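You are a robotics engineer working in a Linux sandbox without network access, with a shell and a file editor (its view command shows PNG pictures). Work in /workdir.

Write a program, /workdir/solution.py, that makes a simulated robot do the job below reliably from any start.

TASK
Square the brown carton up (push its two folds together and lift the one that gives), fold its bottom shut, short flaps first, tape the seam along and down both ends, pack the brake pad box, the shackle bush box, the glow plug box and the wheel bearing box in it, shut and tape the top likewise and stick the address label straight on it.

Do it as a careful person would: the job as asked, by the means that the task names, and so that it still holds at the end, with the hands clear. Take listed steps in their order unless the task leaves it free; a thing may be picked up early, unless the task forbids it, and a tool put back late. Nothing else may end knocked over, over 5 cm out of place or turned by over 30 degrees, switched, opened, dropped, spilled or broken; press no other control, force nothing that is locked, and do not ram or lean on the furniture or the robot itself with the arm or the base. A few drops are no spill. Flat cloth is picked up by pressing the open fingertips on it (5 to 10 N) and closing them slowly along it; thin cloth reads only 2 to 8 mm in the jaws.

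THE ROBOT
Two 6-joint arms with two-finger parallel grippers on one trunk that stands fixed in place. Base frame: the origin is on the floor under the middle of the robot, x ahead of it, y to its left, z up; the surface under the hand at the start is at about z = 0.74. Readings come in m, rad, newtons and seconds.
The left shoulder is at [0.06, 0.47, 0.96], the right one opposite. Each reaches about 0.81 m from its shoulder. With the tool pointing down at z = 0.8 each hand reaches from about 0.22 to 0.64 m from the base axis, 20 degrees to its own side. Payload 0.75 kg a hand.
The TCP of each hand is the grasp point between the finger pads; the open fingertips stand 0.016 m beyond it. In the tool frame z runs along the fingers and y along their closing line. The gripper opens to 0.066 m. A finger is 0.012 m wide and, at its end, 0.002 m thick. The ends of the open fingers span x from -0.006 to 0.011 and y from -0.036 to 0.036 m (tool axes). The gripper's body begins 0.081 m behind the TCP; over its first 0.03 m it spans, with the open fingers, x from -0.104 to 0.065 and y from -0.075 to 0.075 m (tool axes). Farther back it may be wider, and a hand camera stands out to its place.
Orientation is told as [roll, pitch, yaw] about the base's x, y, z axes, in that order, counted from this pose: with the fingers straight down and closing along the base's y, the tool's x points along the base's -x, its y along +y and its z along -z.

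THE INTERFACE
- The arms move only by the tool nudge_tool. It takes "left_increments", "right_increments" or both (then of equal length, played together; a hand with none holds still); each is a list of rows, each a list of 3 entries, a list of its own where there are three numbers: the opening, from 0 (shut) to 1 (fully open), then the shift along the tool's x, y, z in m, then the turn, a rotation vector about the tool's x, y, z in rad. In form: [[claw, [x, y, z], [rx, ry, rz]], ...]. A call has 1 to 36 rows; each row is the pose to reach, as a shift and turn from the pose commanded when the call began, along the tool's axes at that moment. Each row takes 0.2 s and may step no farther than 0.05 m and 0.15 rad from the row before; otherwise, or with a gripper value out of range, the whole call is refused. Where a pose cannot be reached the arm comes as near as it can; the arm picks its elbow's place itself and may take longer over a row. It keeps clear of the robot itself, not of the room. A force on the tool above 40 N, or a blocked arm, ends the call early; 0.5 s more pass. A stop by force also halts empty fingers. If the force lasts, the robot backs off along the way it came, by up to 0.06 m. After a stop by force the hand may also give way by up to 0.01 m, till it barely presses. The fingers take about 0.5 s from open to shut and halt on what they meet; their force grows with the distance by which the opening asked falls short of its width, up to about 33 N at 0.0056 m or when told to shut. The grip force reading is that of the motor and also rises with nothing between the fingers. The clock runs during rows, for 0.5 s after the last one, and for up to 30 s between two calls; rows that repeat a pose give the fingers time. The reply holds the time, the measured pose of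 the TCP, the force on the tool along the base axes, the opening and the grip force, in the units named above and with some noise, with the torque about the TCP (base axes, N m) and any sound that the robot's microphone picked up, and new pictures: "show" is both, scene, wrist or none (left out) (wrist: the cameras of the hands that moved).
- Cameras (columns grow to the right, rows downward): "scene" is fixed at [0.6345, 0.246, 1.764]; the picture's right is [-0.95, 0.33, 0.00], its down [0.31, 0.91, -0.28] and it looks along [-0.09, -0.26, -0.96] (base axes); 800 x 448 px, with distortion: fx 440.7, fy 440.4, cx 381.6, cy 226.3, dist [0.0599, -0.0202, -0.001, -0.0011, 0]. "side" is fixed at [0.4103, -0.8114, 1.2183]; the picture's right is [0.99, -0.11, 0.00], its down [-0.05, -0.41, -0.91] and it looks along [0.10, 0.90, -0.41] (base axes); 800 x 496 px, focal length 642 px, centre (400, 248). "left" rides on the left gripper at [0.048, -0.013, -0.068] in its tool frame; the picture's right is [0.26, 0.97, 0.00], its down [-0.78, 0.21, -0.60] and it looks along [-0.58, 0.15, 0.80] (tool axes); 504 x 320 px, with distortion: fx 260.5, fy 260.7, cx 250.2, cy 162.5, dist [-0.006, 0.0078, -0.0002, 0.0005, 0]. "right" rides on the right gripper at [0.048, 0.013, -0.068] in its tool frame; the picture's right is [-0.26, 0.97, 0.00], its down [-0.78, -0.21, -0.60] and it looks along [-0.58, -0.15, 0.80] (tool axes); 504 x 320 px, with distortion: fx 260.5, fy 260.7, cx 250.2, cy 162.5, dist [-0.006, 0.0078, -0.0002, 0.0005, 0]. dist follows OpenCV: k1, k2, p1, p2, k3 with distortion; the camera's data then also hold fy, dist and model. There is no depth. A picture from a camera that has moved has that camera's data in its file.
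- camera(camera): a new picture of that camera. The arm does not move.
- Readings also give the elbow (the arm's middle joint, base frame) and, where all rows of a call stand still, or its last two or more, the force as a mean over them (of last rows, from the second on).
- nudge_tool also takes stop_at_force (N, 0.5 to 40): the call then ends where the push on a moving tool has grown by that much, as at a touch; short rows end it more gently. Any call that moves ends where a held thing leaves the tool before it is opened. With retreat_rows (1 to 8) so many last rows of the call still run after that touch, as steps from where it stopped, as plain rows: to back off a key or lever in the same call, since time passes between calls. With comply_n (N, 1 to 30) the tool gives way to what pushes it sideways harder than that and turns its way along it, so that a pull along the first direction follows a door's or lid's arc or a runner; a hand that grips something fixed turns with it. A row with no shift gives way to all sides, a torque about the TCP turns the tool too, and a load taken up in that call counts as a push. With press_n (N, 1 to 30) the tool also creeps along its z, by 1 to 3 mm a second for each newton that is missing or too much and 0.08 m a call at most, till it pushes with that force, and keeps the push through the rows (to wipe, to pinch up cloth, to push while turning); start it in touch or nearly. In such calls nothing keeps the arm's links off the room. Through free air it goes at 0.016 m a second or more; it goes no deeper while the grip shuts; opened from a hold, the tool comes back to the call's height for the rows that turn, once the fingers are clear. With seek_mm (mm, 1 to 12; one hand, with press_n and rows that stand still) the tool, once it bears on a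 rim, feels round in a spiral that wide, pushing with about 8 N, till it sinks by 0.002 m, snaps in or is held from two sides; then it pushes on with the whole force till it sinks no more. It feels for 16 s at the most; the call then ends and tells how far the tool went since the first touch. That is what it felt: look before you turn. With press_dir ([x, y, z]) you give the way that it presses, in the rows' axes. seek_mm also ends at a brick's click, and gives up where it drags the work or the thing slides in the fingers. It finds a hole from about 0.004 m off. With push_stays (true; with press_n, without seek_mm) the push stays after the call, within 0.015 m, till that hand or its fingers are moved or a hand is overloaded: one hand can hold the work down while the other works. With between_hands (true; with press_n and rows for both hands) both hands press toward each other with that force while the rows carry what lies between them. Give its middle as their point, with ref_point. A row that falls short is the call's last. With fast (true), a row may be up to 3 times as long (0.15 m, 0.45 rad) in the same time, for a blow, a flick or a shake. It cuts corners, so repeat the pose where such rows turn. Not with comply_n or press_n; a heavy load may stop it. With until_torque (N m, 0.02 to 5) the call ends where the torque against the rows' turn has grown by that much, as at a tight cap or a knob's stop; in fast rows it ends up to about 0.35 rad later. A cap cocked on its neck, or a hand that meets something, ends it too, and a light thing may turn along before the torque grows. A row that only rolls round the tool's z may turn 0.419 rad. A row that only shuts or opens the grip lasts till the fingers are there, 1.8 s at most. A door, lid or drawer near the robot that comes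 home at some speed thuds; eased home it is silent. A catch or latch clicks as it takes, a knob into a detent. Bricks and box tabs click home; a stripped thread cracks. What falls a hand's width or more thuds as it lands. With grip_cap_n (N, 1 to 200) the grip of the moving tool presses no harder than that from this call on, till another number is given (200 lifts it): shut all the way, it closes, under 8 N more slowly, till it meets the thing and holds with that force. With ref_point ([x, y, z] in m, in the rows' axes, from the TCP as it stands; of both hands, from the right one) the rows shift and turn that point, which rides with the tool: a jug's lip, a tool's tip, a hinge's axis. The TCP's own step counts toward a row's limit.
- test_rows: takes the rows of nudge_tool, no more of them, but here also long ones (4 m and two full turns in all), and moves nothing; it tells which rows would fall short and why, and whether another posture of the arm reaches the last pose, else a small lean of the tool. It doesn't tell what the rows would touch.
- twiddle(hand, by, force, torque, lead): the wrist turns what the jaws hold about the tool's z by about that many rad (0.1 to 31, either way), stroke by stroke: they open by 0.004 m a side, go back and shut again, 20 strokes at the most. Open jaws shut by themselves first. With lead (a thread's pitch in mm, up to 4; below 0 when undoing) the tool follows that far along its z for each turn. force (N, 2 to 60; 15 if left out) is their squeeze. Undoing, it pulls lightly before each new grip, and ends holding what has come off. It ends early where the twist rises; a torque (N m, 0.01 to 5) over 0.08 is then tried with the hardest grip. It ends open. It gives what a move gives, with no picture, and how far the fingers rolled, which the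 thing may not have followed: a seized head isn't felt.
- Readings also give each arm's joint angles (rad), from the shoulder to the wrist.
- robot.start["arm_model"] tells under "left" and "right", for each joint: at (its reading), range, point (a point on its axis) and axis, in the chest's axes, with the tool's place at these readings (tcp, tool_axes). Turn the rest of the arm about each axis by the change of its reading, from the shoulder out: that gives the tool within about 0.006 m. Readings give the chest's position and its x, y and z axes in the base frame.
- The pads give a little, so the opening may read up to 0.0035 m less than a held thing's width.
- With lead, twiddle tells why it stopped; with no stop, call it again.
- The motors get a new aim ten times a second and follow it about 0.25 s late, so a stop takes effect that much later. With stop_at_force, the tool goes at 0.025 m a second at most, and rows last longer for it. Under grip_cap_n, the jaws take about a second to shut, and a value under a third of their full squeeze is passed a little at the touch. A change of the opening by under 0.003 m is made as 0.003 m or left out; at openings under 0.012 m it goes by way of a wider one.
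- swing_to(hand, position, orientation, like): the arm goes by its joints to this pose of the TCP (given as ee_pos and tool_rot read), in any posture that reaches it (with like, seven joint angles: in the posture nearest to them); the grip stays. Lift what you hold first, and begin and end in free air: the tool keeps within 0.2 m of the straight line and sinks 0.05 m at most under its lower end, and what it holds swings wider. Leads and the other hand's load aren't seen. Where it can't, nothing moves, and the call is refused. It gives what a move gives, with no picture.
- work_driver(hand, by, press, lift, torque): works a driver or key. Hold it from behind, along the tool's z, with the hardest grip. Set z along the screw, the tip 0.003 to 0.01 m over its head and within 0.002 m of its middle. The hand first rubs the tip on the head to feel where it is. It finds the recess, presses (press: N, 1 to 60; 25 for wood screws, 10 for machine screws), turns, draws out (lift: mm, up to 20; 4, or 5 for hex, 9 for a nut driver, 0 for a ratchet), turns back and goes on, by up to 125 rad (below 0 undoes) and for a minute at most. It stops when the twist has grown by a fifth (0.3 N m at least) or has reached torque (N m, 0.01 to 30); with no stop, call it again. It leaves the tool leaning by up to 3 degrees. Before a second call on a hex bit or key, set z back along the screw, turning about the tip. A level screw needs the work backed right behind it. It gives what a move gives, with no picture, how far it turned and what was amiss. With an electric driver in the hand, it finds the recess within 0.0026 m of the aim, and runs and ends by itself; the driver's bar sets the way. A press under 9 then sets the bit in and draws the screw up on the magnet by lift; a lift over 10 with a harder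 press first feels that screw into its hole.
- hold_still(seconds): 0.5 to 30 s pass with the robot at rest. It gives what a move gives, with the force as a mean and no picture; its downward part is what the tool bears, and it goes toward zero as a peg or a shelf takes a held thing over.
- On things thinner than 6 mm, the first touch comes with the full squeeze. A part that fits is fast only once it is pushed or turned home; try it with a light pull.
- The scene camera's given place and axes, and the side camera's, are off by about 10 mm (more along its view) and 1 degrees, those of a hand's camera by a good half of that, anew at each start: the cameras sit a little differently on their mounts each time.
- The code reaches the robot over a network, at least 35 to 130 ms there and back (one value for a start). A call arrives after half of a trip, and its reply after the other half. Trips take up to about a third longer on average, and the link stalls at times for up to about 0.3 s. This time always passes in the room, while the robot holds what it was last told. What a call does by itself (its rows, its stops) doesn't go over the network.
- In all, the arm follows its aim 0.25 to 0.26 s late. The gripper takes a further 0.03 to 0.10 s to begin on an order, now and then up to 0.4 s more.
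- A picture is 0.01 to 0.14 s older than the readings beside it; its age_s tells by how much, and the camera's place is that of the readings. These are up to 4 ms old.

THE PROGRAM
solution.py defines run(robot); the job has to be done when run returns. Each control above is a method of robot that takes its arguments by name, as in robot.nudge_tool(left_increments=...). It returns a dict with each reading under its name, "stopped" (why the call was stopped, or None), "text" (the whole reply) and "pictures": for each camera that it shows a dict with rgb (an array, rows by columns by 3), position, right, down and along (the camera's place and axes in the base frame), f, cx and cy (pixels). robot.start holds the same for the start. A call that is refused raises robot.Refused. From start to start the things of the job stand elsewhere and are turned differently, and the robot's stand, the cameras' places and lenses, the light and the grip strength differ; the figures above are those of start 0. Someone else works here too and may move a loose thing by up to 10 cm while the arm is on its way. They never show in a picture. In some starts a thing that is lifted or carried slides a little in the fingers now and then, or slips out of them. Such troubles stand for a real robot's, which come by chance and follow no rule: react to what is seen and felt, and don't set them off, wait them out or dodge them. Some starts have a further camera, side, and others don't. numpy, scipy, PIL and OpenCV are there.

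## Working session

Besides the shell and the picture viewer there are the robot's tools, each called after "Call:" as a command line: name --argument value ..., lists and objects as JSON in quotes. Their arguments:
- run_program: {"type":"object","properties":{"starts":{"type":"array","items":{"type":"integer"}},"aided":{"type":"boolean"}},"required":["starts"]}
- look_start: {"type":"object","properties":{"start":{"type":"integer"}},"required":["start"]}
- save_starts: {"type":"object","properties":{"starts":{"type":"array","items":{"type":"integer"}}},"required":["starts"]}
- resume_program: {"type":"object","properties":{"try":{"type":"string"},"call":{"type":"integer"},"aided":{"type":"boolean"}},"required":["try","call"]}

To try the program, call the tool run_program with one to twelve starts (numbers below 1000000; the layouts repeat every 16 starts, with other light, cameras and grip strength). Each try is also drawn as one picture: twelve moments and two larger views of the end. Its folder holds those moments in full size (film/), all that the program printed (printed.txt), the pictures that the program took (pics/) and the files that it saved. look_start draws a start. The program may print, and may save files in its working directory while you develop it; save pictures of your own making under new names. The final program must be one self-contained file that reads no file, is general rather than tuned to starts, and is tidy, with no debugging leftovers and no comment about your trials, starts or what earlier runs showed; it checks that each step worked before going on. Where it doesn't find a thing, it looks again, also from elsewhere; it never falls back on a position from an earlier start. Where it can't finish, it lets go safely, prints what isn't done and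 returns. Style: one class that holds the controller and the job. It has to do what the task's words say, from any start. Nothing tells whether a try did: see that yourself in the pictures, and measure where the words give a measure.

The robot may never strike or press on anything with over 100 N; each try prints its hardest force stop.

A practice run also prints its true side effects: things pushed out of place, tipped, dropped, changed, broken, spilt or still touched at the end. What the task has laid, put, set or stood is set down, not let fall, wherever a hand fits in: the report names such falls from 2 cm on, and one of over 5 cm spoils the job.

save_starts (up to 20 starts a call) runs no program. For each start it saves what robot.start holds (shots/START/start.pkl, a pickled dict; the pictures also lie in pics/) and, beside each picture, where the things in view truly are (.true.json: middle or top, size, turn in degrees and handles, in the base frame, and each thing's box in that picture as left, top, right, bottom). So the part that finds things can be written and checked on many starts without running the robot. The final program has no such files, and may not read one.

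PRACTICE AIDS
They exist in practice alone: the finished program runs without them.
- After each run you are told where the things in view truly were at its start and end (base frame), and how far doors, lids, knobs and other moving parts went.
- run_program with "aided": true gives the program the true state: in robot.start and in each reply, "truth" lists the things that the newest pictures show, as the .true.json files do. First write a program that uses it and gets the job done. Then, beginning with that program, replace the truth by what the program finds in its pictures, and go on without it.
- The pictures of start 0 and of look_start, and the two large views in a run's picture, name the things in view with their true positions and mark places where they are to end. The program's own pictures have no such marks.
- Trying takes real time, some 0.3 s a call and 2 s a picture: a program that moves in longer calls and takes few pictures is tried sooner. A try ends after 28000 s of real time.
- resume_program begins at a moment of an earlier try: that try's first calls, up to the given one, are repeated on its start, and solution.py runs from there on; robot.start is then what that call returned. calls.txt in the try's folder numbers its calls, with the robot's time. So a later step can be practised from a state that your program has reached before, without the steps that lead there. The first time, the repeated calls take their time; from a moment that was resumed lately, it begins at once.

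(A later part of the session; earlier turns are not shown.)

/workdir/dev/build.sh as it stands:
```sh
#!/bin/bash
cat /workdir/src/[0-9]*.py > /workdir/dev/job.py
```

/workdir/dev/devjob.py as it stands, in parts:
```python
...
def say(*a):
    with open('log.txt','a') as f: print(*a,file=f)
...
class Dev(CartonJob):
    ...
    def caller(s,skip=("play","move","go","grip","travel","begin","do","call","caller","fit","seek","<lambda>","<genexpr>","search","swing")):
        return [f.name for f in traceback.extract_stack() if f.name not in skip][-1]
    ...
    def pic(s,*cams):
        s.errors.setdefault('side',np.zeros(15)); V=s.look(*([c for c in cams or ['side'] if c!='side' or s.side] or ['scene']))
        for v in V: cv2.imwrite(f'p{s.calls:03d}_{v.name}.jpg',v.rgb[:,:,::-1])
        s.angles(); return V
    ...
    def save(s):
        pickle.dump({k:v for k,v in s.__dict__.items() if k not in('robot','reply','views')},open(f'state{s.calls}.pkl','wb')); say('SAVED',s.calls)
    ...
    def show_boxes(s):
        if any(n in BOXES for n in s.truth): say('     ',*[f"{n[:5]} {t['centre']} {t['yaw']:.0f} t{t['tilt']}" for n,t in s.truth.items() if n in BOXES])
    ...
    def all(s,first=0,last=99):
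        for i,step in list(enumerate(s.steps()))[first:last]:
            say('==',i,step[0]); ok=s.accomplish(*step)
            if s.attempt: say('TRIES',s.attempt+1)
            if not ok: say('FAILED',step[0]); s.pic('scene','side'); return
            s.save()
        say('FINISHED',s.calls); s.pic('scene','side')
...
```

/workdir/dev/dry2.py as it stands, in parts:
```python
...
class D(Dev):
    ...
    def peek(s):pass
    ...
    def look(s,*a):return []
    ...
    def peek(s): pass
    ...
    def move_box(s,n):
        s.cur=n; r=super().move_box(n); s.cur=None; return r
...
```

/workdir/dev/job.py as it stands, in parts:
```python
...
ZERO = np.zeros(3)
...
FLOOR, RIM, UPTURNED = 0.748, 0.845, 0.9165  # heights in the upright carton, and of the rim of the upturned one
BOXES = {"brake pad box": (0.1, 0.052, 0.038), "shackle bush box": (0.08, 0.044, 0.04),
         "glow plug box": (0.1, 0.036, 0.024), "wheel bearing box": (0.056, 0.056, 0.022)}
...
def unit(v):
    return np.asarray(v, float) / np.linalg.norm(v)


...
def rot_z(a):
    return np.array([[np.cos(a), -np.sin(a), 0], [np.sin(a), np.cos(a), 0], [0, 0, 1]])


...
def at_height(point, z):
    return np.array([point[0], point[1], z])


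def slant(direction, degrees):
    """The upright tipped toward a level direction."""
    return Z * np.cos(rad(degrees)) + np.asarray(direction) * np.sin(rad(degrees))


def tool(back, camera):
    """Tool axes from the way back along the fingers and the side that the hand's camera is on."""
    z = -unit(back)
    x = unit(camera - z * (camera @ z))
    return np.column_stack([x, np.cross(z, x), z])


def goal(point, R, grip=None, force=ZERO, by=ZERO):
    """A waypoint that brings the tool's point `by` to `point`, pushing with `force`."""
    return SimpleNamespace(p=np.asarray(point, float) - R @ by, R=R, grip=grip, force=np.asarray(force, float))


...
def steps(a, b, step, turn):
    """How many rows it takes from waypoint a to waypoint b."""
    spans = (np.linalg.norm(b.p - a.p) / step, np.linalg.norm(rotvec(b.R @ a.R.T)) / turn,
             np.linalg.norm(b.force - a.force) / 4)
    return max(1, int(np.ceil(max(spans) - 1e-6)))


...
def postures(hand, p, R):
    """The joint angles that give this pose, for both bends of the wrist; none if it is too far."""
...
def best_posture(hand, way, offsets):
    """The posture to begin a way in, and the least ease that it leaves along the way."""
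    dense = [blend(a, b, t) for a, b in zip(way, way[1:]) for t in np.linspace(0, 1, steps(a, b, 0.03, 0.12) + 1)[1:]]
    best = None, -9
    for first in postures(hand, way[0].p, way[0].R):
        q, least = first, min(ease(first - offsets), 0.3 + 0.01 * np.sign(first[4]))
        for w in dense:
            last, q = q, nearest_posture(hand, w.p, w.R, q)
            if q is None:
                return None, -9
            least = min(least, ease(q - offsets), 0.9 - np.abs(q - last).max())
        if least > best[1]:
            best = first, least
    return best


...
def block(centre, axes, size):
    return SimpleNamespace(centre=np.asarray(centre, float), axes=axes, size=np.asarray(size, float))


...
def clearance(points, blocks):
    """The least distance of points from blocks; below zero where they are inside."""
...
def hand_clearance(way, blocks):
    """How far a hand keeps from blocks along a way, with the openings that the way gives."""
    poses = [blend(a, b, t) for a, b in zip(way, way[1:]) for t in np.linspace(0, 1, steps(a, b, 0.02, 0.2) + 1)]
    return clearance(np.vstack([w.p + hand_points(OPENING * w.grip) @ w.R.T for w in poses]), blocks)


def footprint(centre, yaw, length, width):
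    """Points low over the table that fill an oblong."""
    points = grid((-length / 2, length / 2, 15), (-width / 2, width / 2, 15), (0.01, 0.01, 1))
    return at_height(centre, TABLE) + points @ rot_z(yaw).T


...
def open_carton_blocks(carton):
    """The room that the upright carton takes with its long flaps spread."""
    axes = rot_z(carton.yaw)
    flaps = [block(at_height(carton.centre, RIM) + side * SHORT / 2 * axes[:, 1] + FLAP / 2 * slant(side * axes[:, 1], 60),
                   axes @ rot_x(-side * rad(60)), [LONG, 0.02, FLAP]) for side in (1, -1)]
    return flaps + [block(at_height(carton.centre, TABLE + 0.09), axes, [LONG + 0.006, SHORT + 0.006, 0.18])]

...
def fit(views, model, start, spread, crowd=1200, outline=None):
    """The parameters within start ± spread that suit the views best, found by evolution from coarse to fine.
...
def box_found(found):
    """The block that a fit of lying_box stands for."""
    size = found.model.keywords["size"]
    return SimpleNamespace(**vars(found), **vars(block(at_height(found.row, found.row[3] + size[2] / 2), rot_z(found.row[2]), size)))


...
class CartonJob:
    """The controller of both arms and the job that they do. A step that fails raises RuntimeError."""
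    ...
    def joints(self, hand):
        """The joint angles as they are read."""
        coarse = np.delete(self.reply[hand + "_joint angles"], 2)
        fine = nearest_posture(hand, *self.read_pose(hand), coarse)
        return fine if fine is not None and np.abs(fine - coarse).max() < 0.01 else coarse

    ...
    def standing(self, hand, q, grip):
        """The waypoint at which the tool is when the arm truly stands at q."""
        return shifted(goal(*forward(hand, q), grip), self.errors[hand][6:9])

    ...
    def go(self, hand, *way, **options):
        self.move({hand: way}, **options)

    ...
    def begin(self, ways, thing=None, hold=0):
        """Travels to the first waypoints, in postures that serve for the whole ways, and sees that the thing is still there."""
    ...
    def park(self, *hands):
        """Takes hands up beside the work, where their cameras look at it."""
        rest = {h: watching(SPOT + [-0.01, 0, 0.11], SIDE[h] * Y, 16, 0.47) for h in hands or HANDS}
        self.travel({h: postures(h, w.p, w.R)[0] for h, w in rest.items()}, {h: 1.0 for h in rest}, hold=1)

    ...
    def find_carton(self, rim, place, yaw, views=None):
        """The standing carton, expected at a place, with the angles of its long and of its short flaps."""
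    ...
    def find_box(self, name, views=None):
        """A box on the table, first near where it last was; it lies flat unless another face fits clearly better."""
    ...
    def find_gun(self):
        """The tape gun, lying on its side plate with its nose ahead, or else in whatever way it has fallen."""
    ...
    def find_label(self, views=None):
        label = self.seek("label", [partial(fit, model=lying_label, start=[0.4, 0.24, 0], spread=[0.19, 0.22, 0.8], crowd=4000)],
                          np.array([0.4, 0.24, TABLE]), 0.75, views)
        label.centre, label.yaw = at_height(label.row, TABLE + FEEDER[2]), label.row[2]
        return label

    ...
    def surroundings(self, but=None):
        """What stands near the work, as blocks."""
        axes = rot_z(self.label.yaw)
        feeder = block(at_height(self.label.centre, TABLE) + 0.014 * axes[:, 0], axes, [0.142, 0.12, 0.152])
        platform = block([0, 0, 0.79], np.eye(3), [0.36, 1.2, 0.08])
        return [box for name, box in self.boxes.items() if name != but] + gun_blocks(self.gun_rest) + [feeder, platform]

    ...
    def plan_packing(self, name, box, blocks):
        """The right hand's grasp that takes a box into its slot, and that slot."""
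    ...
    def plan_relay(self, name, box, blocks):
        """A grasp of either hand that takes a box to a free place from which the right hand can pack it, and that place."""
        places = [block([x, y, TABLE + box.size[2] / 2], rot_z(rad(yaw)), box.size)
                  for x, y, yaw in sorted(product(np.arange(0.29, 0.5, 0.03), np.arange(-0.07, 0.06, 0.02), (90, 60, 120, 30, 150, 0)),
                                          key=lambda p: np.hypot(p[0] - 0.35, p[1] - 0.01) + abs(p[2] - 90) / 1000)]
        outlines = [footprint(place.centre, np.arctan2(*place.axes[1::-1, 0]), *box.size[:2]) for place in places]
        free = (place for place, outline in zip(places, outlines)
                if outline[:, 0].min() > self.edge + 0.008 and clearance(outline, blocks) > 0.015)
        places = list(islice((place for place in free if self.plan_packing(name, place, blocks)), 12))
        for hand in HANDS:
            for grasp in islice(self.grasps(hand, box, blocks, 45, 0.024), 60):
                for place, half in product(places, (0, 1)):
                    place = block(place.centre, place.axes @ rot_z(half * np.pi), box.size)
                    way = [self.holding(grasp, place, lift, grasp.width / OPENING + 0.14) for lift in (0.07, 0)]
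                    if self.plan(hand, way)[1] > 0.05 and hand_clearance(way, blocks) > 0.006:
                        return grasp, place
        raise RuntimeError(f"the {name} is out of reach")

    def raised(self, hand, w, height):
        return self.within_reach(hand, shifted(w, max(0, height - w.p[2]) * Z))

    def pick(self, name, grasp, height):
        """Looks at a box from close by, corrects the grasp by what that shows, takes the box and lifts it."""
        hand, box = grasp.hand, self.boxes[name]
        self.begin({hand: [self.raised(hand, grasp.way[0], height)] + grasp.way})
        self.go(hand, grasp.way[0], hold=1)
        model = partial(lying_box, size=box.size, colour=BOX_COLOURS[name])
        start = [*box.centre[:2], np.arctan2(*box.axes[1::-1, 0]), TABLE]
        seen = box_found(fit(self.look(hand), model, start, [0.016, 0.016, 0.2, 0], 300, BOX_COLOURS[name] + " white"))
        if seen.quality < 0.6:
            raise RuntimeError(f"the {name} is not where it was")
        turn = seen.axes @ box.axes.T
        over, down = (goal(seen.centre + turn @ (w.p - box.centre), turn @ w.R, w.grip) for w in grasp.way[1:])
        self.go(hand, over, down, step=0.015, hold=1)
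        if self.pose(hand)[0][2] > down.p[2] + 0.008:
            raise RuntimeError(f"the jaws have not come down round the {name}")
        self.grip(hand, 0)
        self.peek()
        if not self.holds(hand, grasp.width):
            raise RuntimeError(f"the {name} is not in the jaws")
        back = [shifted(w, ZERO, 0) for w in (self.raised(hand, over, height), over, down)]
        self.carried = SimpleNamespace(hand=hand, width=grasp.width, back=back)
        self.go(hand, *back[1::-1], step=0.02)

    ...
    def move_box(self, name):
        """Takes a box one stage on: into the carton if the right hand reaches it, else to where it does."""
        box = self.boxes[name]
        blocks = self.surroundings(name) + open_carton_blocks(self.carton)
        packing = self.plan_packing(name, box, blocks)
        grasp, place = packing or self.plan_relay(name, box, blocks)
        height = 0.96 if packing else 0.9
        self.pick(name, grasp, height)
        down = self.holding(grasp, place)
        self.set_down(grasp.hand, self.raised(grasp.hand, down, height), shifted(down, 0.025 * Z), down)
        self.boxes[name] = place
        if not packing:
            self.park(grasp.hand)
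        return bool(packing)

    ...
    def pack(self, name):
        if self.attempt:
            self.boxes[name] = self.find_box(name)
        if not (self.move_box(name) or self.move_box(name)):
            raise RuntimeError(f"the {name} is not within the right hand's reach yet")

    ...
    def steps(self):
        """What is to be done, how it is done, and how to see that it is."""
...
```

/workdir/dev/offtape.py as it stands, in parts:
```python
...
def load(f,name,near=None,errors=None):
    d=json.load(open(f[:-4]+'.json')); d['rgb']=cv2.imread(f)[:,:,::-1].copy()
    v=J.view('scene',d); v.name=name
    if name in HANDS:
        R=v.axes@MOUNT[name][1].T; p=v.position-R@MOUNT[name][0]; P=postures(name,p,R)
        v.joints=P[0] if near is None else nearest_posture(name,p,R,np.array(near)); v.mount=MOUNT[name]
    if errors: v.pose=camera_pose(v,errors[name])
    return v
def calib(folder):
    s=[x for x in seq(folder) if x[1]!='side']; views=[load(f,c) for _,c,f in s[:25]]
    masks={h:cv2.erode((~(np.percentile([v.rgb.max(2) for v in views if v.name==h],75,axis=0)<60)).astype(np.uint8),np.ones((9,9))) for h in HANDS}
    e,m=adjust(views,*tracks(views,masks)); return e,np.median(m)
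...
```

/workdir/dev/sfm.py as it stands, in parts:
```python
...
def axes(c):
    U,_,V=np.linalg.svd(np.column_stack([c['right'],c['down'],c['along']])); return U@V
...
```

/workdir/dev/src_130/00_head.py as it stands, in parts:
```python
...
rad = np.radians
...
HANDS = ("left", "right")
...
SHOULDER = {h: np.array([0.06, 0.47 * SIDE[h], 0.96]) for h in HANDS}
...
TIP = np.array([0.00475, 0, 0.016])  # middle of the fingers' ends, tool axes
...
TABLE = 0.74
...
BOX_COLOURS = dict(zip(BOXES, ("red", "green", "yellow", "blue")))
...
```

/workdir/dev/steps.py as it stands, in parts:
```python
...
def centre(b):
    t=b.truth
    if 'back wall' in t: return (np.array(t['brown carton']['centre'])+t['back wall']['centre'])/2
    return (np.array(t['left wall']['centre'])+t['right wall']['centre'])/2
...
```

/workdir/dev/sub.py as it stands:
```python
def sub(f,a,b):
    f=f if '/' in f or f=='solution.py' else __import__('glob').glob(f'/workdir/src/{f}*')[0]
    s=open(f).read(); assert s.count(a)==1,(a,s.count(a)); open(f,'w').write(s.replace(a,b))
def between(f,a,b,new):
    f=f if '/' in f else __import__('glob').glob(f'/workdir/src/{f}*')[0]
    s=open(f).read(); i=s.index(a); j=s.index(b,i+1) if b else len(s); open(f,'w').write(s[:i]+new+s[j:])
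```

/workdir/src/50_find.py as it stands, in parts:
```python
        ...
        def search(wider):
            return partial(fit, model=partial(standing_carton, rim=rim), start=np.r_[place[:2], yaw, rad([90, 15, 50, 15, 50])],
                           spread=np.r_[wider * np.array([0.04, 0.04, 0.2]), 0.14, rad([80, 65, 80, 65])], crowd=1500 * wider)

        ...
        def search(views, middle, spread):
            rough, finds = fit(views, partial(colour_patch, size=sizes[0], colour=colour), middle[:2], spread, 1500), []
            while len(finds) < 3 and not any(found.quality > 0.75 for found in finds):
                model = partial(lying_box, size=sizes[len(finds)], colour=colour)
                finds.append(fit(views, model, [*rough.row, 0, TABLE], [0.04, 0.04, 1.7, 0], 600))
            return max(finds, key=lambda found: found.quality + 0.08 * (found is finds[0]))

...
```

```bash
cd /workdir && grep -n "def goal" -A8 src/*.py | cut -d- -f3- ; for f in plan within_reach easiest begin holds grip confirm; do python3 - "$f" <<'E'
import re,sys
s=open('src/40_control.py').read()+open('src/50_find.py').read()
m=re.search(r'    def '+sys.argv[1]+r'\(.*?(?=\n    def |\Z)',s,re.S)
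print(m.group(0) if m else 'none')
E
done; grep -n "def hand_clearance" -A8 src/*.py | cut -d- -f3-; grep -n "def hand_points" -A16 src/*.py | cut -d- -f3-;  grep -n "def tool\|def slant" -A5 src/*.py | cut -d- -f3-; cat dev/offtape.py | head -30
```

```text
src/10_math.py:48:def goal(point, R, grip=None, force=ZERO, by=ZERO):
    """A waypoint that brings the tool's point `by` to `point`, pushing with `force`."""
    return SimpleNamespace(p=np.asarray(point, float) - R @ by, R=R, grip=grip, force=np.asarray(force, float))


def watching(point, out, lean, distance):
    """A waypoint from which a hand's camera, standing off toward `out`, looks at a point."""
    return goal(point, tool(slant(out, lean), out), 1.0, by=EYE + distance * GAZE)

    def plan(self, hand, way):
        return best_posture(hand, [shifted(w, -self.errors[hand][6:9]) for w in way], self.errors[hand][:6])

    def within_reach(self, hand, w, by=TIP, margin=0.1):
        """The waypoint, leaning about the fingertips toward the shoulder as far as the reach demands."""
        point, options = w.p + w.R @ by, []
        axis = unit(np.cross(-w.R[:, 2], SHOULDER[hand] - point))
        for angle in rad(np.arange(0, 46, 2)):
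            leaning = goal(point, spin(angle * axis) @ w.R, w.grip, w.force, by)
            least = self.plan(hand, [leaning])[1]
            options.append((min(least, margin) - 0.1 * angle, leaning))
            if least > margin:
                break
        return max(options, key=lambda option: option[0])[1]

    def easiest(self, hand, ways):
        """The first of the ways that a hand can go with ease, else the best."""
        return max(ways, key=lambda way: min(self.plan(hand, way)[1], 0.06))

    def begin(self, ways, thing=None, hold=0):
        """Travels to the first waypoints, in postures that serve for the whole ways, and sees that the thing is still there."""
        firsts = {h: self.plan(h, way) for h, way in ways.items()}
        for h, (_, least) in firsts.items():
            if least < 0:
                raise RuntimeError(f"the {h} hand cannot go the way from {ways[h][0].p.round(2)}")
        self.travel({h: q for h, (q, _) in firsts.items()}, {h: way[0].grip for h, way in ways.items()}, hold)
        if thing:
            self.confirm(thing, *ways)

    def holds(self, hand, width):
        return abs(self.opening(hand) - width) < 0.008

    # ---- Motion

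    def grip(self, hand, opening, hold=3, **options):
        self.go(hand, shifted(self.aim[hand], ZERO, opening, self.aim[hand].force), hold=hold, **options)

    def confirm(self, thing, *hands):
        """Makes sure that a thing has not been moved while the hands were on their way."""
        views, free = self.look(*hands, "scene"), np.zeros(len(thing.row))
        free[:3] = 0.11, 0.11, 0.5
        here = fit(views, thing.model, thing.row, free / 20, 100)
        if here.quality < 0.65 and fit(views, thing.model, thing.row, free, 2500).quality > here.quality + 0.15:
            raise RuntimeError("the thing has been moved")

src/15_shapes.py:33:def hand_clearance(way, blocks):
    """How far a hand keeps from blocks along a way, with the openings that the way gives."""
    poses = [blend(a, b, t) for a, b in zip(way, way[1:]) for t in np.linspace(0, 1, steps(a, b, 0.02, 0.2) + 1)]
    return clearance(np.vstack([w.p + hand_points(OPENING * w.grip) @ w.R.T for w in poses]), blocks)


def footprint(centre, yaw, length, width):
    """Points low over the table that fill an oblong."""
    points = grid((-length / 2, length / 2, 15), (-width / 2, width / 2, 15), (0.01, 0.01, 1))
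src/15_shapes.py:13:def hand_points(width):
    """Points on the fingers and the body of a hand whose jaws stand `width` apart, in tool axes."""
    fingers = [[x, side * y, TIP[2] - depth]
               for side in (1, -1) for depth in (0, 0.007, 0.014, 0.022, 0.03, 0.04, 0.05, 0.065, 0.08)
               for x in (-0.4 * depth, 0, NAIL[0] + 0.12 * depth) for y in (width / 2, width / 2 + 0.002 + 0.42 * depth)]
    return np.vstack([fingers, grid((-0.027, 0.027, 3), (-0.078, 0.078, 9), (-0.102, -0.078, 2)),
                      grid((0.04, 0.066, 2), (-0.022, 0.022, 3), (-0.095, -0.068, 2)),
                      grid((-0.122, -0.04, 5), (-0.022, 0.022, 3), (-0.14, -0.088, 4)),
                      grid((-0.035, 0.035, 3), (-0.035, 0.035, 3), (-0.23, -0.12, 7))])


def clearance(points, blocks):
    """The least distance of points from blocks; below zero where they are inside."""
    least = 1.0
    for b in blocks:
        out = np.abs((points - b.centre) @ b.axes) - b.size / 2
        least = min(least, (np.linalg.norm(np.maximum(out, 0), axis=1) + np.minimum(out.max(1), 0)).min())
src/10_math.py:36:def slant(direction, degrees):
    """The upright tipped toward a level direction."""
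    return Z * np.cos(rad(degrees)) + np.asarray(direction) * np.sin(rad(degrees))


src/10_math.py:41:def tool(back, camera):
    """Tool axes from the way back along the fingers and the side that the hand's camera is on."""
    z = -unit(back)
    x = unit(camera - z * (camera @ z))
    return np.column_stack([x, np.cross(z, x), z])


src/20_calib.py:4:def tool_pose(hand, q, errors):
    """Where a tool truly is at these readings of its joints."""
    p, R = forward(hand, q + errors[:6])
    return p + errors[6:9], R


"""rebuilds calibration and the tape check's views from an unaided run's pictures"""
import sys,pickle,json,os; sys.path.insert(0,'/workdir/dev')
from job import *
from sheet import seq,groups
st=pickle.load(open('/workdir/shots/0/start.pkl','rb'))
J=CartonJob(SimpleNamespace(start=st)); MOUNT={h:J.view(h,st['pictures'][h]).mount for h in HANDS}
def load(f,name,near=None,errors=None):
    d=json.load(open(f[:-4]+'.json')); d['rgb']=cv2.imread(f)[:,:,::-1].copy()
    v=J.view('scene',d); v.name=name
    if name in HANDS:
        R=v.axes@MOUNT[name][1].T; p=v.position-R@MOUNT[name][0]; P=postures(name,p,R)
        v.joints=P[0] if near is None else nearest_posture(name,p,R,np.array(near)); v.mount=MOUNT[name]
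    if errors: v.pose=camera_pose(v,errors[name])
    return v
def calib(folder):
    s=[x for x in seq(folder) if x[1]!='side']; views=[load(f,c) for _,c,f in s[:25]]
    masks={h:cv2.erode((~(np.percentile([v.rgb.max(2) for v in views if v.name==h],75,axis=0)<60)).astype(np.uint8),np.ones((9,9))) for h in HANDS}
    e,m=adjust(views,*tracks(views,masks)); return e,np.median(m)
if __name__=='__main__':
    for folder in sys.argv[1:]:
        e,m=calib(folder); out=[]; s=seq(folder)
        for grp in groups(folder)[0]:
            V=[load(f,c,None,e) for _,c,f in grp[:6]]
            F=[fit(V[:3],partial(standing_carton,rim=r),np.r_[0.39,-0.135,SKEW,rad([90,15,50,15,50])],np.r_[0.04,0.04,0.2,0.14,rad([80,65,80,65])],1500) for r in (RIM,UPTURNED)]
            k=int(np.argmax([tape_contrast(V[:3],at_height(f.row,r)+np.outer(np.linspace(-0.08,0.08,5),rot_z(f.row[2])@X),Z,rot_z(f.row[2])@Y).mean()+f.quality*(1 if i else 1)-abs(np.degrees(f.row[4::2])-90).max()/30 for i,(f,r) in enumerate(zip(F,(RIM,UPTURNED)))]))
            out.append(dict(pic=grp[0][0],views=V,row=F[k].row,rim=(RIM,UPTURNED)[k],q=F[k].quality))
            print(folder,'%.2f'%m,grp[0][0],out[-1]['rim'],F[k].row[:2].round(3),np.degrees(F[k].row[2:]).round(),'%.2f'%F[k].quality,flush=True)
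        pickle.dump(out,open('/tmp/tape_'+os.path.basename(folder)+'.pkl','wb'))
```

```bash
cd /workdir && python3 - <<'E'
import sys; sys.path.insert(0,'dev')
from sub import *
sub('70','''        raise RuntimeError(f"the {name} is out of reach")

    def raised''','''        return None

    def raised''')
sub('70','''        """A grasp of either hand that takes a box to a free place from which the right hand can pack it, and that place."""''',
'''        """A grasp of either hand that takes a box to a free place from which the right hand can pack it, and that place."""''')
sub('70','''    def pick(self, name, grasp, height):
        """Looks at a box from close by, corrects the grasp by what that shows, takes the box and lifts it."""
        hand, box = grasp.hand, self.boxes[name]
        self.begin({hand: [self.raised(hand, grasp.way[0], height)] + grasp.way})
        self.go(hand, grasp.way[0], hold=1)
        model = partial(lying_box, size=box.size, colour=BOX_COLOURS[name])
        start = [*box.centre[:2], np.arctan2(*box.axes[1::-1, 0]), TABLE]
        seen = box_found(fit(self.look(hand), model, start, [0.016, 0.016, 0.2, 0], 300, BOX_COLOURS[name] + " white"))
        if seen.quality < 0.6:
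            raise RuntimeError(f"the {name} is not where it was")
        turn = seen.axes @ box.axes.T
        over, down = (goal(seen.centre + turn @ (w.p - box.centre), turn @ w.R, w.grip) for w in grasp.way[1:])
''','''    def close_in(self, name, hand, way, height):
        """Looks at a box from the first waypoint, and gives the others, corrected by what that shows."""
        box = self.boxes[name]
        self.begin({hand: [self.raised(hand, way[0], height)] + way})
        self.go(hand, way[0], hold=1)
        model = partial(lying_box, size=box.size, colour=BOX_COLOURS[name])
        start = [*box.centre[:2], np.arctan2(*box.axes[1::-1, 0]), TABLE]
        seen = box_found(fit(self.look(hand), model, start, [0.016, 0.016, 0.2, 0], 300, BOX_COLOURS[name] + " white"))
        if seen.quality < 0.6:
            raise RuntimeError(f"the {name} is not where it was")
        turn = seen.axes @ box.axes.T
        return [goal(seen.centre + turn @ (w.p - box.centre), turn @ w.R, w.grip, w.force) for w in way[1:]]

    def plan_drawing(self, box, blocks):
        """A hand, and its way, that draws a box to a free place with the fingertips pressed on its top."""
        top, table = box.centre + box.size[2] / 2 * Z, block([0.5, 0, TABLE - 0.05], np.eye(3), [2, 2, 0.1])
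        outline = footprint(box.centre, np.arctan2(*box.axes[1::-1, 0]), *box.size[:2])
        for veer, hand in product((0, 30, -30, 60, -60, 90, -90, 135, -135, 180), HANDS):
            back = unit(at_height(SHOULDER[hand] - top, 0))
            shift = 0.08 * rot_z(rad(veer)) @ back
            clear = [clearance(outline + share * shift, blocks) for share in np.linspace(0, 1, 5)]
            if min(clear) < min(clear[0], 0.005) or clear[-1] < 0.02 or (outline + shift)[:, 0].min() < self.edge + 0.01:
                continue
            for lean, turn, camera in product((10, 25, 40, 48), (0, 20, -20, 40, -40), (Z, -Z)):
                R = tool(slant(rot_z(rad(turn)) @ back, lean), camera)
                stages = (0.05 * (Z - R[:, 2]), 1, 0), (0.025 * Z, 0, 0), (0.002 * Z, 0, 7), (0.002 * Z + shift, 0, 7), (0.05 * Z + shift, 0, 0)
                way = [goal(top + move, R, grip, -force * Z, TIP) for move, grip, force in stages]
                if postures(hand, way[2].p, R) and hand_clearance(way, blocks + [table]) > 0.004 and self.plan(hand, way)[1] > 0.05:
                    return hand, way
        return None

    def draw_box(self, name, blocks):
        plan = self.plan_drawing(self.boxes[name], blocks)
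        if not plan:
            raise RuntimeError(f"the {name} is out of reach")
        hand = plan[0]
        way = self.close_in(name, *plan, 0.9)
        self.go(hand, way[0], step=0.012, hold=3)
        self.go(hand, way[1], step=0.008, hold=1)
        self.peek()
        self.go(hand, way[2], step=0.008, hold=1)
        self.peek()
        self.go(hand, way[3], step=0.012)
        self.park(hand)
        self.boxes[name] = self.find_box(name)

    def pick(self, name, grasp, height):
        hand = grasp.hand
        over, down = self.close_in(name, hand, grasp.way, height)
''')
sub('70','''        grasp, place = packing or self.plan_relay(name, box, blocks)
        height =''','''        plan = packing or self.plan_relay(name, box, blocks)
        if not plan:
            self.draw_box(name, blocks)
            return False
        grasp, place = plan
        height =''')
sub('90','''        if not (self.move_box(name) or self.move_box(name)):''','''        if not any(self.move_box(name) for _ in range(3)):''')
E
bash dev/build.sh; sed -n 1,40p dev/dry2.py | cut -c1-200; sed -n 59,60p src/00_head.py
```

```text
import sys,time; sys.path.insert(0,'/workdir/dev')
import devjob
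from devjob import *
from lay import truth,flat
src=open('/workdir/dev/dry.py').read(); exec(src[src.index('class Fake'):src.index('f=Fake()')])
ROLL=[(0.53,-0.385),(0.51,-0.515),(0.48,-0.43),(0.50,-0.375),(0.50,-0.53),(0.495,-0.44),(0.445,-0.44),(0.54,-0.385),(0.51,-0.445),(0.485,-0.49),(0.505,-0.445),(0.445,-0.52),(0.496,-0.377),(0.51,-0.44)
devjob.say=lambda *a:None
class Fk(Fake):
    def put(s,h,p,R,tag):
        q=nearest_posture(h,p,R,s.q[h]); s.p[h]=(p,R); j=s.j
        fn=[f.name for f in traceback.extract_stack() if f.filename.endswith('/job.py') and f.name not in('play','move','go','grip','do','call','swing','<lambda>','<genexpr>')]
        key='.'.join(fn[1:][-2:] if fn[-1] not in('travel','begin') else fn[-3:])+':'+h[0]
        if q is None: s.bad[key+' REACH']=p.round(2); return
        if ease(q)<0.02 or (tag!='swing' and np.abs(q-s.q[h]).max()>0.6): s.bad[key+' LIMIT']=q.round(2)
        s.q[h]=q
        if j.spot is not None:
            P=p+hand_points(0.066*s.g[h])@R.T; B=dict(j.boxes); S=j.surroundings(); B.update(feeder=S[-2],plat=S[-1]); B.pop(j.cur,None)
            if 'gun' not in key and 'tape' not in key: B.update({f'gun{i}':S[-8+i] for i in range(6)})
            if 'label' in key: B.pop('feeder')
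            for n,b in B.items():
                c=clearance(P,[b]); k=key+' '+(n[:3] if n[:3]=='gun' else n[:6])
                if c<0.006: s.bad[k]=min(s.bad.get(k,9),round(c*1000))
def ffit(views,model,start,spread,crowd=0,outline=None): return NS(model=model,row=np.array(start,float),quality=0.7,shares={})
class D(Dev):
    cur=None
    def peek(s):pass
    def pushing_place(s,f):
        t=time.time(); r=super().pushing_place(f); s.log.append(f'[{(r.centre-f.centre)[:2]} yaw {np.degrees(f.yaw):.0f}>{np.degrees(r.yaw):.0f} {r.push:.0f}N]'); return r
    def pose(s,h): return (s.aim[h].p,s.aim[h].R) if hasattr(s,'aim') else super().pose(h)
    def look(s,*a):return []
    def confirm(s,*a):pass
    heard=property(lambda s:"rip",lambda s,v:None)
    def holds(s,*a):return True
    def calibrate(s): s.park(); return []
    def survey(s):
        s.park(); K=s.known; s.gun_rest=s.find_gun(); s.edge=round((s.gun_rest.centre[0]-0.11-0.006)/0.05)*0.05+0.006; s.label=s.find_label()
        s.boxes={n:block(K[n]['centre'],rot_z(rad(K[n]['yaw'])),K[n]['size']) for n in BOXES}; s.choose_spot()
    def find_label(s): t=s.known['address label']; return NS(centre=np.array(t['centre']),yaw=rad(t['yaw']+90),row=ZERO)
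    def find_gun(s):
        s.begin({"right": [watching([0.47,-0.45,0.76], -Y, 0, 0.42)]}); t=s.known['red tape gun']; return NS(centre=np.array(t['handles'][0]),handle=np.array(t['handles'][0]),yaw=rad(t['yaw']),axes=ro
BOXES = {"brake pad box": (0.1, 0.052, 0.038), "shackle bush box": (0.08, 0.044, 0.04),
         "glow plug box": (0.1, 0.036, 0.024), "wheel bearing box": (0.056, 0.056, 0.022)}
```

```bash
cd /workdir && cat > dev/reach.py <<'E'
import sys,pickle,time; sys.path.insert(0,'/workdir/dev')
from job import *
NS=SimpleNamespace
st=pickle.load(open('/workdir/shots/0/start.pkl','rb'))
J=CartonJob(NS(start=st)); J.edge=0.256
J.label=NS(centre=np.array([0.328,0.272,0.815]),yaw=rad(-21))
J.gun_rest=NS(centre=np.array([0.38,-0.44,TABLE]),yaw=0,handle=np.array([0.38,-0.44,0.77]),axes=np.eye(3))
J.carton=NS(centre=np.array([0.375,-0.239,TABLE]),yaw=0,rim=RIM,row=np.r_[0.375,-0.239,0,rad([90,0,-54,0,-54])],flaps={'long':(-54,-54),'short':(0,0)})
name=sys.argv[1]+' box'; size=np.array(BOXES[name]); J.boxes={}
blocks=J.surroundings(name)+open_carton_blocks(J.carton)
y=float(sys.argv[2])
for x in map(float,sys.argv[3].split(',')):
    out=[]
    for yaw in map(float,sys.argv[4].split(',')):
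        box=block([x,y,TABLE+size[2]/2],rot_z(rad(yaw)),size); t=time.time()
        p=J.plan_packing(name,box,blocks); r=p or J.plan_relay(name,box,blocks); t1=time.time()-t
        d=None if r else J.plan_drawing(box,blocks)
        out.append(('P' if p else 'R' if r else 'D%s%.0f'%(d[0][0],np.degrees(np.arccos(-d[1][2].R[2,2]))) if d else '-')+'(%.0f,%.0f)'%(t1,time.time()-t-t1))
    print(x,out,flush=True)
E
timeout 280 python3 dev/reach.py "glow plug" 0.18 0.68,0.70,0.73,0.76,0.79 -95,-20,45 & timeout 280 python3 dev/reach.py "shackle bush" 0.0 0.62,0.66,0.70,0.74 -95,0,45 > /tmp/r2.txt; wait; cat /tmp/r2.txt; grep -n "" runs/148_start173/calls.txt | sed -n 296,327p | cut -d: -f2 | tr '\n' ';'
```

```text
0.68 ['R(0,0)', 'R(0,0)', 'R(0,0)']
0.7 ['Dl40(1,0)', 'R(0,0)', 'Dl40(1,0)']
0.73 ['Dl48(0,0)', 'R(0,0)', 'Dl48(0,0)']
0.76 ['-(0,0)', '-(1,0)', '-(0,0)']
0.79 ['-(0,0)', '-(0,0)', '-(0,0)']
0.62 ['Dl48(1,0)', 'R(1,0)', 'Dl48(1,0)']
0.66 ['-(0,0)', '-(0,0)', '-(1,0)']
0.7 ['-(0,0)', '-(0,0)', '-(0,0)']
0.74 ['-(0,0)', '-(0,0)', '-(0,0)']
296 622.9 s nudge_tool;297 626.3 s nudge_tool;298 627.5 s nudge_tool;299 627.6 s camera;300 630.6 s nudge_tool;301 632.2 s nudge_tool;302 634.8 s nudge_tool;303 637.6 s nudge_tool;304 639.8 s nudge_tool;305 641.4 s nudge_tool;306 642.8 s nudge_tool;307 645.4 s nudge_tool;308 647.4 s nudge_tool;309 647.5 s camera;310 647.6 s camera;311 647.7 s camera;312 655.2 s nudge_tool;313 656.1 s nudge_tool;314 657.1 s nudge_tool;315 657.2 s camera;316 660.1 s nudge_tool;317 661.9 s nudge_tool;318 663.9 s nudge_tool;319 666.7 s nudge_tool;320 668.1 s nudge_tool;321 669.5 s nudge_tool;322 675.3 s nudge_tool;323 676.4 s nudge_tool;324 676.4 s camera;325 676.5 s camera;326 676.6 s camera;327 680.8 s nudge_tool;
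```

```bash
cd /workdir && python3 - <<'E'
import sys,pickle; sys.path.insert(0,'dev')
from offtape import *
e,m=calib('runs/148_start173'); print(m); pickle.dump(e,open('dev/e173.pkl','wb'))
E
cat > solution.py <<'E'
import sys; sys.path.insert(0,'/workdir/dev')
from devjob import *
class D(Dev):
    def peek(s):
        if s.caller(('caller','peek','do')) in s.peeking:
            s.pic('scene'); s.pic('left'); s.show_boxes()
def run(robot):
    j=D(robot); j.peeking=('draw_box',)
    try:
        j.errors=pickle.load(open('/workdir/dev/e173.pkl','rb'))
        for h in HANDS: j.posture[h]=j.joints(h)+j.errors[h][:6]; j.aim[h]=j.standing(h,j.posture[h],1.0); j.adrift.add(h)
        j.park(); j.edge=0.256
        j.spot=np.array([0.385,-0.135,TABLE]); j.gun_rest=j.find_gun(); j.park(); j.label=j.find_label()
        j.find_carton(RIM,np.array([0.375,-0.239,TABLE]),0)
        j.boxes={n:j.find_box(n) for n in list(BOXES)[2:]}
        names=[t for t,_,_ in j.steps()]; i=names.index('pack the glow plug box'); j.all(i,i+1)
    except Exception as e: say('CRASHED',traceback.format_exc())
E
cp solution.py dev/sol_draw.py; sed -n 115,130p dev/devjob.py
```

```text
0.3352801043197368
    def all(s,first=0,last=99):
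        for i,step in list(enumerate(s.steps()))[first:last]:
            say('==',i,step[0]); ok=s.accomplish(*step)
            if s.attempt: say('TRIES',s.attempt+1)
            if not ok: say('FAILED',step[0]); s.pic('scene','side'); return
            s.save()
        say('FINISHED',s.calls); s.pic('scene','side')
FIT=job.fit; TC=job.tape_contrast
```

Call:
resume_program --try "148_start173" --call 326 --aided true

```text
start 173: the program ran to its end; ended at 813 s after 96 calls; force stops 0; side effects: none; picture: runs/149_start173/film.png
truly, at the start (base frame, m): brown carton middle [0.384, -0.106, 0.742], turned -81.0 degrees; brake pad box middle [0.354, 0.115, 0.759], turned 11.0 degrees; brown carton inside top [0.34, -0.112, 0.818], turned -81.0 degrees; shackle bush box middle [0.56, 0.237, 0.76], turned -19.0 degrees; glow plug box middle [0.675, 0.184, 0.752], turned -95.0 degrees; wheel bearing box middle [0.476, 0.106, 0.751], turned -146.0 degrees; address label middle [0.328, 0.272, 0.815], turned -111.0 degrees; brown carton left bottom flap middle [0.295, -0.084, 0.748], turned to 0.0 degrees (shut 90.0, open 0.0); brown carton front bottom flap middle [0.296, -0.119, 0.742], turned to 0.0 degrees (shut 90.0, open 0.0); brown carton left wall middle [0.379, -0.071, 0.748], turned to 2.0 degrees (shut 90.0, open 0.0); label feeder middle [0.352, 0.262, 0.777], turned -111.0 degrees; brown carton back bottom flap middle [0.319, -0.267, 0.751], turned to 0.0 degrees (shut 90.0, open 0.0); brown carton back wall middle [0.407, -0.254, 0.751], turned to 178.0 degrees (shut 90.0, open 0.0); brown carton left top flap middle [0.463, -0.058, 0.748], turned to 0.0 degrees (shut 90.0, open 0.0); brown carton front top flap middle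 [0.472, -0.092, 0.742], turned to 0.0 degrees (shut 90.0, open 0.0); brown carton back top flap middle [0.495, -0.24, 0.751], turned to 0.0 degrees (shut 90.0, open 0.0)
truly, at the end (base frame, m): brown carton middle [0.375, -0.316, 0.792], turned 180.0 degrees; brake pad box middle [0.347, -0.239, 0.765], turned 90.0 degrees; brown carton inside top [0.375, -0.239, 0.748], turned 180.0 degrees; shackle bush box middle [0.403, -0.24, 0.766], turned 90.0 degrees; glow plug box middle [0.703, 0.179, 0.752], turned -95.0 degrees; wheel bearing box middle [0.476, 0.106, 0.751], turned -146.0 degrees; address label middle [0.328, 0.272, 0.815], turned -111.0 degrees; brown carton front top flap middle [0.375, -0.347, 0.865], turned to -54.0 degrees (shut 90.0, open 0.0); brown carton right top flap middle [0.262, -0.239, 0.877], turned to -0.0 degrees (shut 90.0, open 0.0); brown carton left top flap middle [0.487, -0.239, 0.877], turned to -0.9 degrees (shut 90.0, open 0.0); label feeder middle [0.352, 0.262, 0.777], turned -111.0 degrees; brown carton back top flap middle [0.373, -0.131, 0.866], turned to -53.6 degrees (shut 90.0, open 0.0); red tape gun middle [0.472, -0.44, 0.769], turned -6.0 degrees; seventeen millimetre socket middle [0.317, -0.529, 0.76], turned -90.0 degrees; brown carton right wall middle [0.262, -0.238, 0.792], turned to 89.0 degrees (shut 90.0, open 0.0); brown carton left wall middle [0.486, -0.239, 0.792], turned to 89.0 degrees (shut 90.0, open 0.0)
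truly, parts that move: brown carton left bottom flap turns from 90 (shut) to 0 (open) degrees: 0 at the start, 0 to 158.6 on the way, 89.8 at the end; brown carton front bottom flap turns from 90 (shut) to 0 (open) degrees: 0 at the start, 0 to 90.3 on the way, 90.1 at the end; brown carton left wall turns from 90 (shut) to 0 (open) degrees: 2 at the start, 2 to 135 on the way, 89 at the end; brown carton back bottom flap turns from 90 (shut) to 0 (open) degrees: 0 at the start, -2 to 90.3 on the way, 90 at the end; brown carton back wall turns from 90 (shut) to 0 (open) degrees: 178 at the start, 45 to 178 on the way, 91 at the end; brown carton left top flap turns from 90 (shut) to 0 (open) degrees: 0 at the start, -0.9 to 0 on the way, -0.9 at the end; brown carton front top flap turns from 90 (shut) to 0 (open) degrees: 0 at the start, -104.4 to 2 on the way, -54 at the end; brown carton back top flap turns from 90 (shut) to 0 (open) degrees: 0 at the start, -103.3 to 1.8 on the way, -53.6 at the end
```

```bash
cd /workdir; cut -c1-190 runs/149_start173/log.txt | head -34; ls runs/149_start173/*.jpg | head
```

```text
3 t679 park l:[0.374,0.136,1.124] e[-1,0,1] F[-5,4,-4] o0.066 r:[0.376,-0.414,1.125] e[-1,0,-1] F[3,0,3] o0.066
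4 t682 find_gun r:[0.469,-0.613,1.055] e[-1,-1,-1] F[-7,2,-3] o0.066
   ~ find_gun lying_gun 3 [ 0.386 -0.447] -6 q0.74 err 9 0 -0.1
8 t685 look_round r:[0.587,-0.622,1.07] e[0,-1,-2] F[-11,2,-5] o0.066
11 t688 park r:[0.378,-0.415,1.125] e[1,-1,0] F[5,0,3] o0.066
12 t690 look_round r:[0.38,-0.641,1.071] e[-1,0,-2] F[-5,3,-3] o0.066
15 t692 park r:[0.376,-0.413,1.125] e[-1,1,0] F[6,-1,3] o0.066
   ~ find_gun fallen_gun 7 [ 0.518 -0.435] -4 q0.90 dip 1 tilt 8/0 err [14. -4.  8.] 2 0.90 0.62 -0.06
   ~ find_gun fallen_gun 7 [ 0.518 -0.443] 15 q0.70 dip -6 tilt 174/0 err [14. -5. -5.] 21 0.70 0.53 0.00
   ~ find_gun fallen_gun 7 [ 0.603 -0.428] 7 q0.77 dip -16 tilt -83/0 err [99. -1. 15.] 13 0.77 0.19 0.00
   ~ find_gun fallen_gun 7 [ 0.534 -0.415] -38 q0.97 dip 51 tilt -83/0 err [109.  67. 147.] -32 0.97 0.31 -0.06
   ~ find_gun fallen_gun 7 [ 0.601 -0.433] 4 q0.76 dip -1 tilt 82/0 err [100.   2.  15.] 10 0.76 0.17 0.00
16 t700 park l:[0.376,0.136,1.126] e[1,0,3] F[-2,2,-2] o0.066 r:[0.375,-0.412,1.125] e[-2,2,0] F[3,-1,2] o0.066
   ~ find_label lying_label 3 [0.329 0.275] -19 q0.83 err 1 3 2.2 z0.815 t0 w0.87
   ~ find_carton standing_carton 3 [ 0.38  -0.238] 0 q0.86 err 6 1 0.6 shear 91/89 flaps -56/-54 1/-1 -53/-54 1/-0
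   ~ find_box glow  3 [0.707 0.181] -97 q0.83 err 4 2 -2.3 z0.752 t0 c0.38
   ~ find_box wheel 3 [0.511 0.42 ] 79 q0.27 err 35 314 44.9 z0.751 t0 c0.50
   ~ find_box wheel 3 [0.508 0.4  ] -13 q0.36 err 32 294 43.1 z0.751 t0 c0.50
   ~ find_box wheel 3 [0.508 0.4  ] -13 q0.36 err 32 294 43.1 z0.751 t0 c0.50
20 t707 look_round l:[0.369,0.253,1.072] e[0,0,-1] F[5,-4,3] o0.066 r:[0.6,-0.095,1.068] e[-2,3,-2] F[-10,-6,-5] o0.066
24 t711 park l:[0.374,0.135,1.122] e[0,-1,-1] F[-6,6,-5] o0.066 r:[0.375,-0.413,1.126] e[-1,1,0] F[4,1,2] o0.066
   ~ find_box wheel 6 [0.478 0.107] 33 q0.86 err 2 1 -0.8 z0.751 t0 c0.43
== 12 pack the glow plug box
25 t716 close_in l:[0.672,0.199,0.897] e[0,2,-3] F[1,0,1] o0.066
26 t717 close_in l:[0.673,0.198,0.866] e[1,2,-2] F[2,0,3] o0.066
   ~ close_in glow  1 [0.715 0.18 ] -94 q0.20 err 12 1 1.5 z0.752 t0 c0.72
PRINT pack the glow plug box: the glow plug box is not where it was
WITHDRAW 27
     carton [ 0.374 -0.239  0.792] long [-1.  0. -0.] up [-0. -0.  1.] shear 89.0 bt=-54 ft=-54 lt=-1 rt=-0 res 0.001
29 t719 withdraw l:[0.672,0.199,0.865] e[0,2,-3] F[1,0,2] o0.066
30 t721 withdraw l:[0.659,0.206,1.018] e[1,3,-2] F[0,1,-4] o0.066
31 t723 withdraw r:[0.374,-0.414,1.125] e[-2,0,0] F[3,1,1] o0.066
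32 t724 withdraw r:[0.377,-0.42,1.149] e[0,0,0] F[-5,0,-4] o0.066
33 t727 park l:[0.374,0.135,1.123] e[-1,-1,0] F[7,-5,4] o0.066 r:[0.377,-0.415,1.124] e[0,-1,-1] F[4,-2,4] o0.066
runs/149_start173/p028_scene.jpg
runs/149_start173/p040_scene.jpg
runs/149_start173/p052_scene.jpg
runs/149_start173/p064_scene.jpg
runs/149_start173/p076_scene.jpg
runs/149_start173/p088_scene.jpg
runs/149_start173/p096_scene.jpg
```

```bash
cd /workdir && ls runs/149_start173/pics | grep png | tr '\n' ' ' | cut -c1-700; python3 - <<'E'
import glob
from PIL import Image
L=sorted(glob.glob('/workdir/runs/149_start173/pics/*.png'))
S=[f for i,f in enumerate(L) if f.endswith('left.png') and not L[min(i+1,len(L)-1)].endswith('right.png')]
print(S)
ims=[Image.open(f) for f in ['/workdir/runs/148_start173/pics/347_left.png']+S[:1]]
o=Image.new('RGB',(1008,320))
for i,m in enumerate(ims): o.paste(m,(504*i,0))
o.save('/tmp/a.jpg')
E
grep -n "^EYE\|^GAZE" src/00_head.py
```

```text
369_scene.png 374_left.png 375_right.png 376_scene.png 378_right.png 379_scene.png 382_right.png 383_scene.png 386_left.png 387_right.png 388_scene.png 390_left.png 391_right.png 392_scene.png 396_left.png 397_scene.png 403_left.png 404_right.png 405_scene.png 408_left.png 409_scene.png 415_left.png 416_right.png 417_scene.png 420_left.png 421_scene.png 427_left.png 428_right.png 429_scene.png 432_left.png 433_scene.png 439_left.png 440_right.png 441_scene.png 444_left.png 445_scene.png 451_left.png 452_right.png 453_scene.png 456_left.png 457_scene.png 463_left.png 464_right.png 465_scene.png 
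['/workdir/runs/149_start173/pics/396_left.png', '/workdir/runs/149_start173/pics/408_left.png', '/workdir/runs/149_start173/pics/420_left.png', '/workdir/runs/149_start173/pics/432_left.png', '/workdir/runs/149_start173/pics/444_left.png', '/workdir/runs/149_start173/pics/456_left.png']
31:EYE, GAZE = np.array([0.048, 0, -0.068]), np.array([-0.5, 0, 0.866])  # a hand's camera, and where it sees best
```

View /tmp/a.jpg

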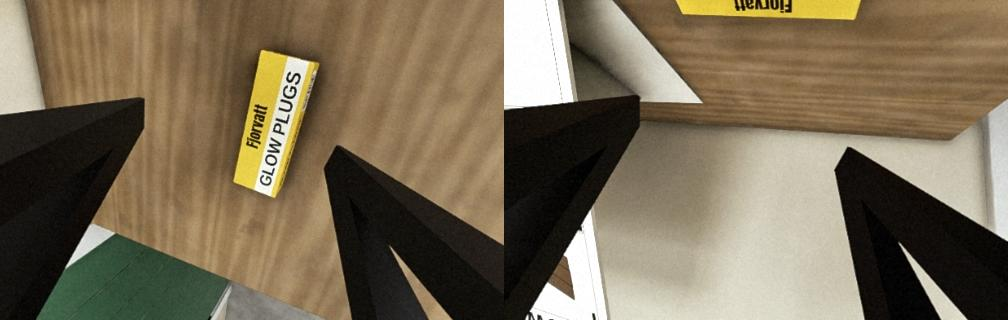

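```bash
cd /workdir && python3 - <<'E'
import sys; sys.path.insert(0,'dev')
from sub import *
sub('70','''                stages = (0.05 * (Z - R[:, 2]), 1, 0), (0.025 * Z, 0, 0), (0.002 * Z, 0, 7), (0.002 * Z + shift, 0, 7), (0.05 * Z + shift, 0, 0)
                way = [goal(top + move, R, grip, -force * Z, TIP) for move, grip, force in stages]
''','''                stages = (R @ [0.025, 0, -0.085], 1, 0), (0.025 * Z, 0, 0), (ZERO, 0, 7), (shift, 0, 7), (shift + 0.05 * Z, 0, 0)
                way = [goal(top + move, R, grip, -force * Z, TIP) for move, grip, force in stages]
''')
sub('70','''        top, table = box.centre + box.size[2] / 2 * Z, block''','''        top, table = box.centre + (box.size[2] / 2 + 0.002) * Z, block''')
E
bash dev/build.sh; timeout 100 python3 dev/reach.py "glow plug" 0.18 0.70,0.72,0.74 -95,45; sed -i "s/j.boxes={n:j.find_box(n) for n in list(BOXES)\[2:\]}/j.boxes={'glow plug box':j.find_box('glow plug box'),'wheel bearing box':block([0.476,0.106,0.751],rot_z(0.6),BOXES['wheel bearing box'])}/" solution.py; cp solution.py dev/sol_draw.py
```

```text
0.7 ['Dl40(1,0)', 'Dl40(1,0)']
0.72 ['Dl40(0,0)', 'Dl40(0,0)']
0.74 ['-(0,1)', '-(0,1)']
```

Call:
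resume_program --try "148_start173" --call 326 --aided true

```text
start 173: the program ran to its end; ended at 767 s after 55 calls; force stops 0; side effects: none; picture: runs/150_start173/film.png
truly, at the start (base frame, m): brown carton middle [0.384, -0.106, 0.742], turned -81.0 degrees; brake pad box middle [0.354, 0.115, 0.759], turned 11.0 degrees; brown carton inside top [0.34, -0.112, 0.818], turned -81.0 degrees; shackle bush box middle [0.56, 0.237, 0.76], turned -19.0 degrees; glow plug box middle [0.675, 0.184, 0.752], turned -95.0 degrees; wheel bearing box middle [0.476, 0.106, 0.751], turned -146.0 degrees; address label middle [0.328, 0.272, 0.815], turned -111.0 degrees; brown carton left bottom flap middle [0.295, -0.084, 0.748], turned to 0.0 degrees (shut 90.0, open 0.0); brown carton front bottom flap middle [0.296, -0.119, 0.742], turned to 0.0 degrees (shut 90.0, open 0.0); brown carton left wall middle [0.379, -0.071, 0.748], turned to 2.0 degrees (shut 90.0, open 0.0); label feeder middle [0.352, 0.262, 0.777], turned -111.0 degrees; brown carton back bottom flap middle [0.319, -0.267, 0.751], turned to 0.0 degrees (shut 90.0, open 0.0); brown carton back wall middle [0.407, -0.254, 0.751], turned to 178.0 degrees (shut 90.0, open 0.0); brown carton left top flap middle [0.463, -0.058, 0.748], turned to 0.0 degrees (shut 90.0, open 0.0); brown carton front top flap middle [0.472, -0.092, 0.742], turned to 0.0 degrees (shut 90.0, open 0.0); brown carton back top flap middle [0.495, -0.24, 0.751], turned to 0.0 degrees (shut 90.0, open 0.0)
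truly, at the end (base frame, m): brown carton middle [0.375, -0.316, 0.792], turned 180.0 degrees; brake pad box middle [0.347, -0.239, 0.765], turned 90.0 degrees; shackle bush box middle [0.403, -0.24, 0.766], turned 90.0 degrees; glow plug box middle [0.375, -0.239, 0.796], turned -91.0 degrees; wheel bearing box middle [0.476, 0.106, 0.751], turned -146.0 degrees; address label middle [0.328, 0.272, 0.815], turned -111.0 degrees; brown carton front top flap middle [0.375, -0.347, 0.865], turned to -54.0 degrees (shut 90.0, open 0.0); brown carton right top flap middle [0.262, -0.239, 0.877], turned to -0.0 degrees (shut 90.0, open 0.0); brown carton left top flap middle [0.487, -0.239, 0.877], turned to -0.9 degrees (shut 90.0, open 0.0); label feeder middle [0.352, 0.262, 0.777], turned -111.0 degrees; brown carton back top flap middle [0.373, -0.131, 0.866], turned to -53.6 degrees (shut 90.0, open 0.0); red tape gun middle [0.472, -0.44, 0.769], turned -6.0 degrees; seventeen millimetre socket middle [0.317, -0.529, 0.76], turned -90.0 degrees; brown carton right wall middle [0.262, -0.238, 0.792], turned to 89.0 degrees (shut 90.0, open 0.0); brown carton left wall middle [0.486, -0.239, 0.792], turned to 89.0 degrees (shut 90.0, open 0.0); brown carton front bottom flap middle [0.375, -0.278, 0.742], turned to 90.1 degrees (shut 90.0, open 0.0)
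truly, parts that move: brown carton left bottom flap turns from 90 (shut) to 0 (open) degrees: 0 at the start, 0 to 89.8 on the way, 89.8 at the end; brown carton front bottom flap turns from 90 (shut) to 0 (open) degrees: 0 at the start, 0 to 90.1 on the way, 90.1 at the end; brown carton left wall turns from 90 (shut) to 0 (open) degrees: 2 at the start, 2 to 89 on the way, 89 at the end; brown carton back bottom flap turns from 90 (shut) to 0 (open) degrees: 0 at the start, 0 to 90 on the way, 90 at the end; brown carton back wall turns from 90 (shut) to 0 (open) degrees: 178 at the start, 91 to 178 on the way, 91 at the end; brown carton left top flap turns from 90 (shut) to 0 (open) degrees: 0 at the start, -0.9 to 0 on the way, -0.9 at the end; brown carton front top flap turns from 90 (shut) to 0 (open) degrees: 0 at the start, -54 to 0 on the way, -54 at the end; brown carton back top flap turns from 90 (shut) to 0 (open) degrees: 0 at the start, -53.6 to 0 on the way, -53.6 at the end
```

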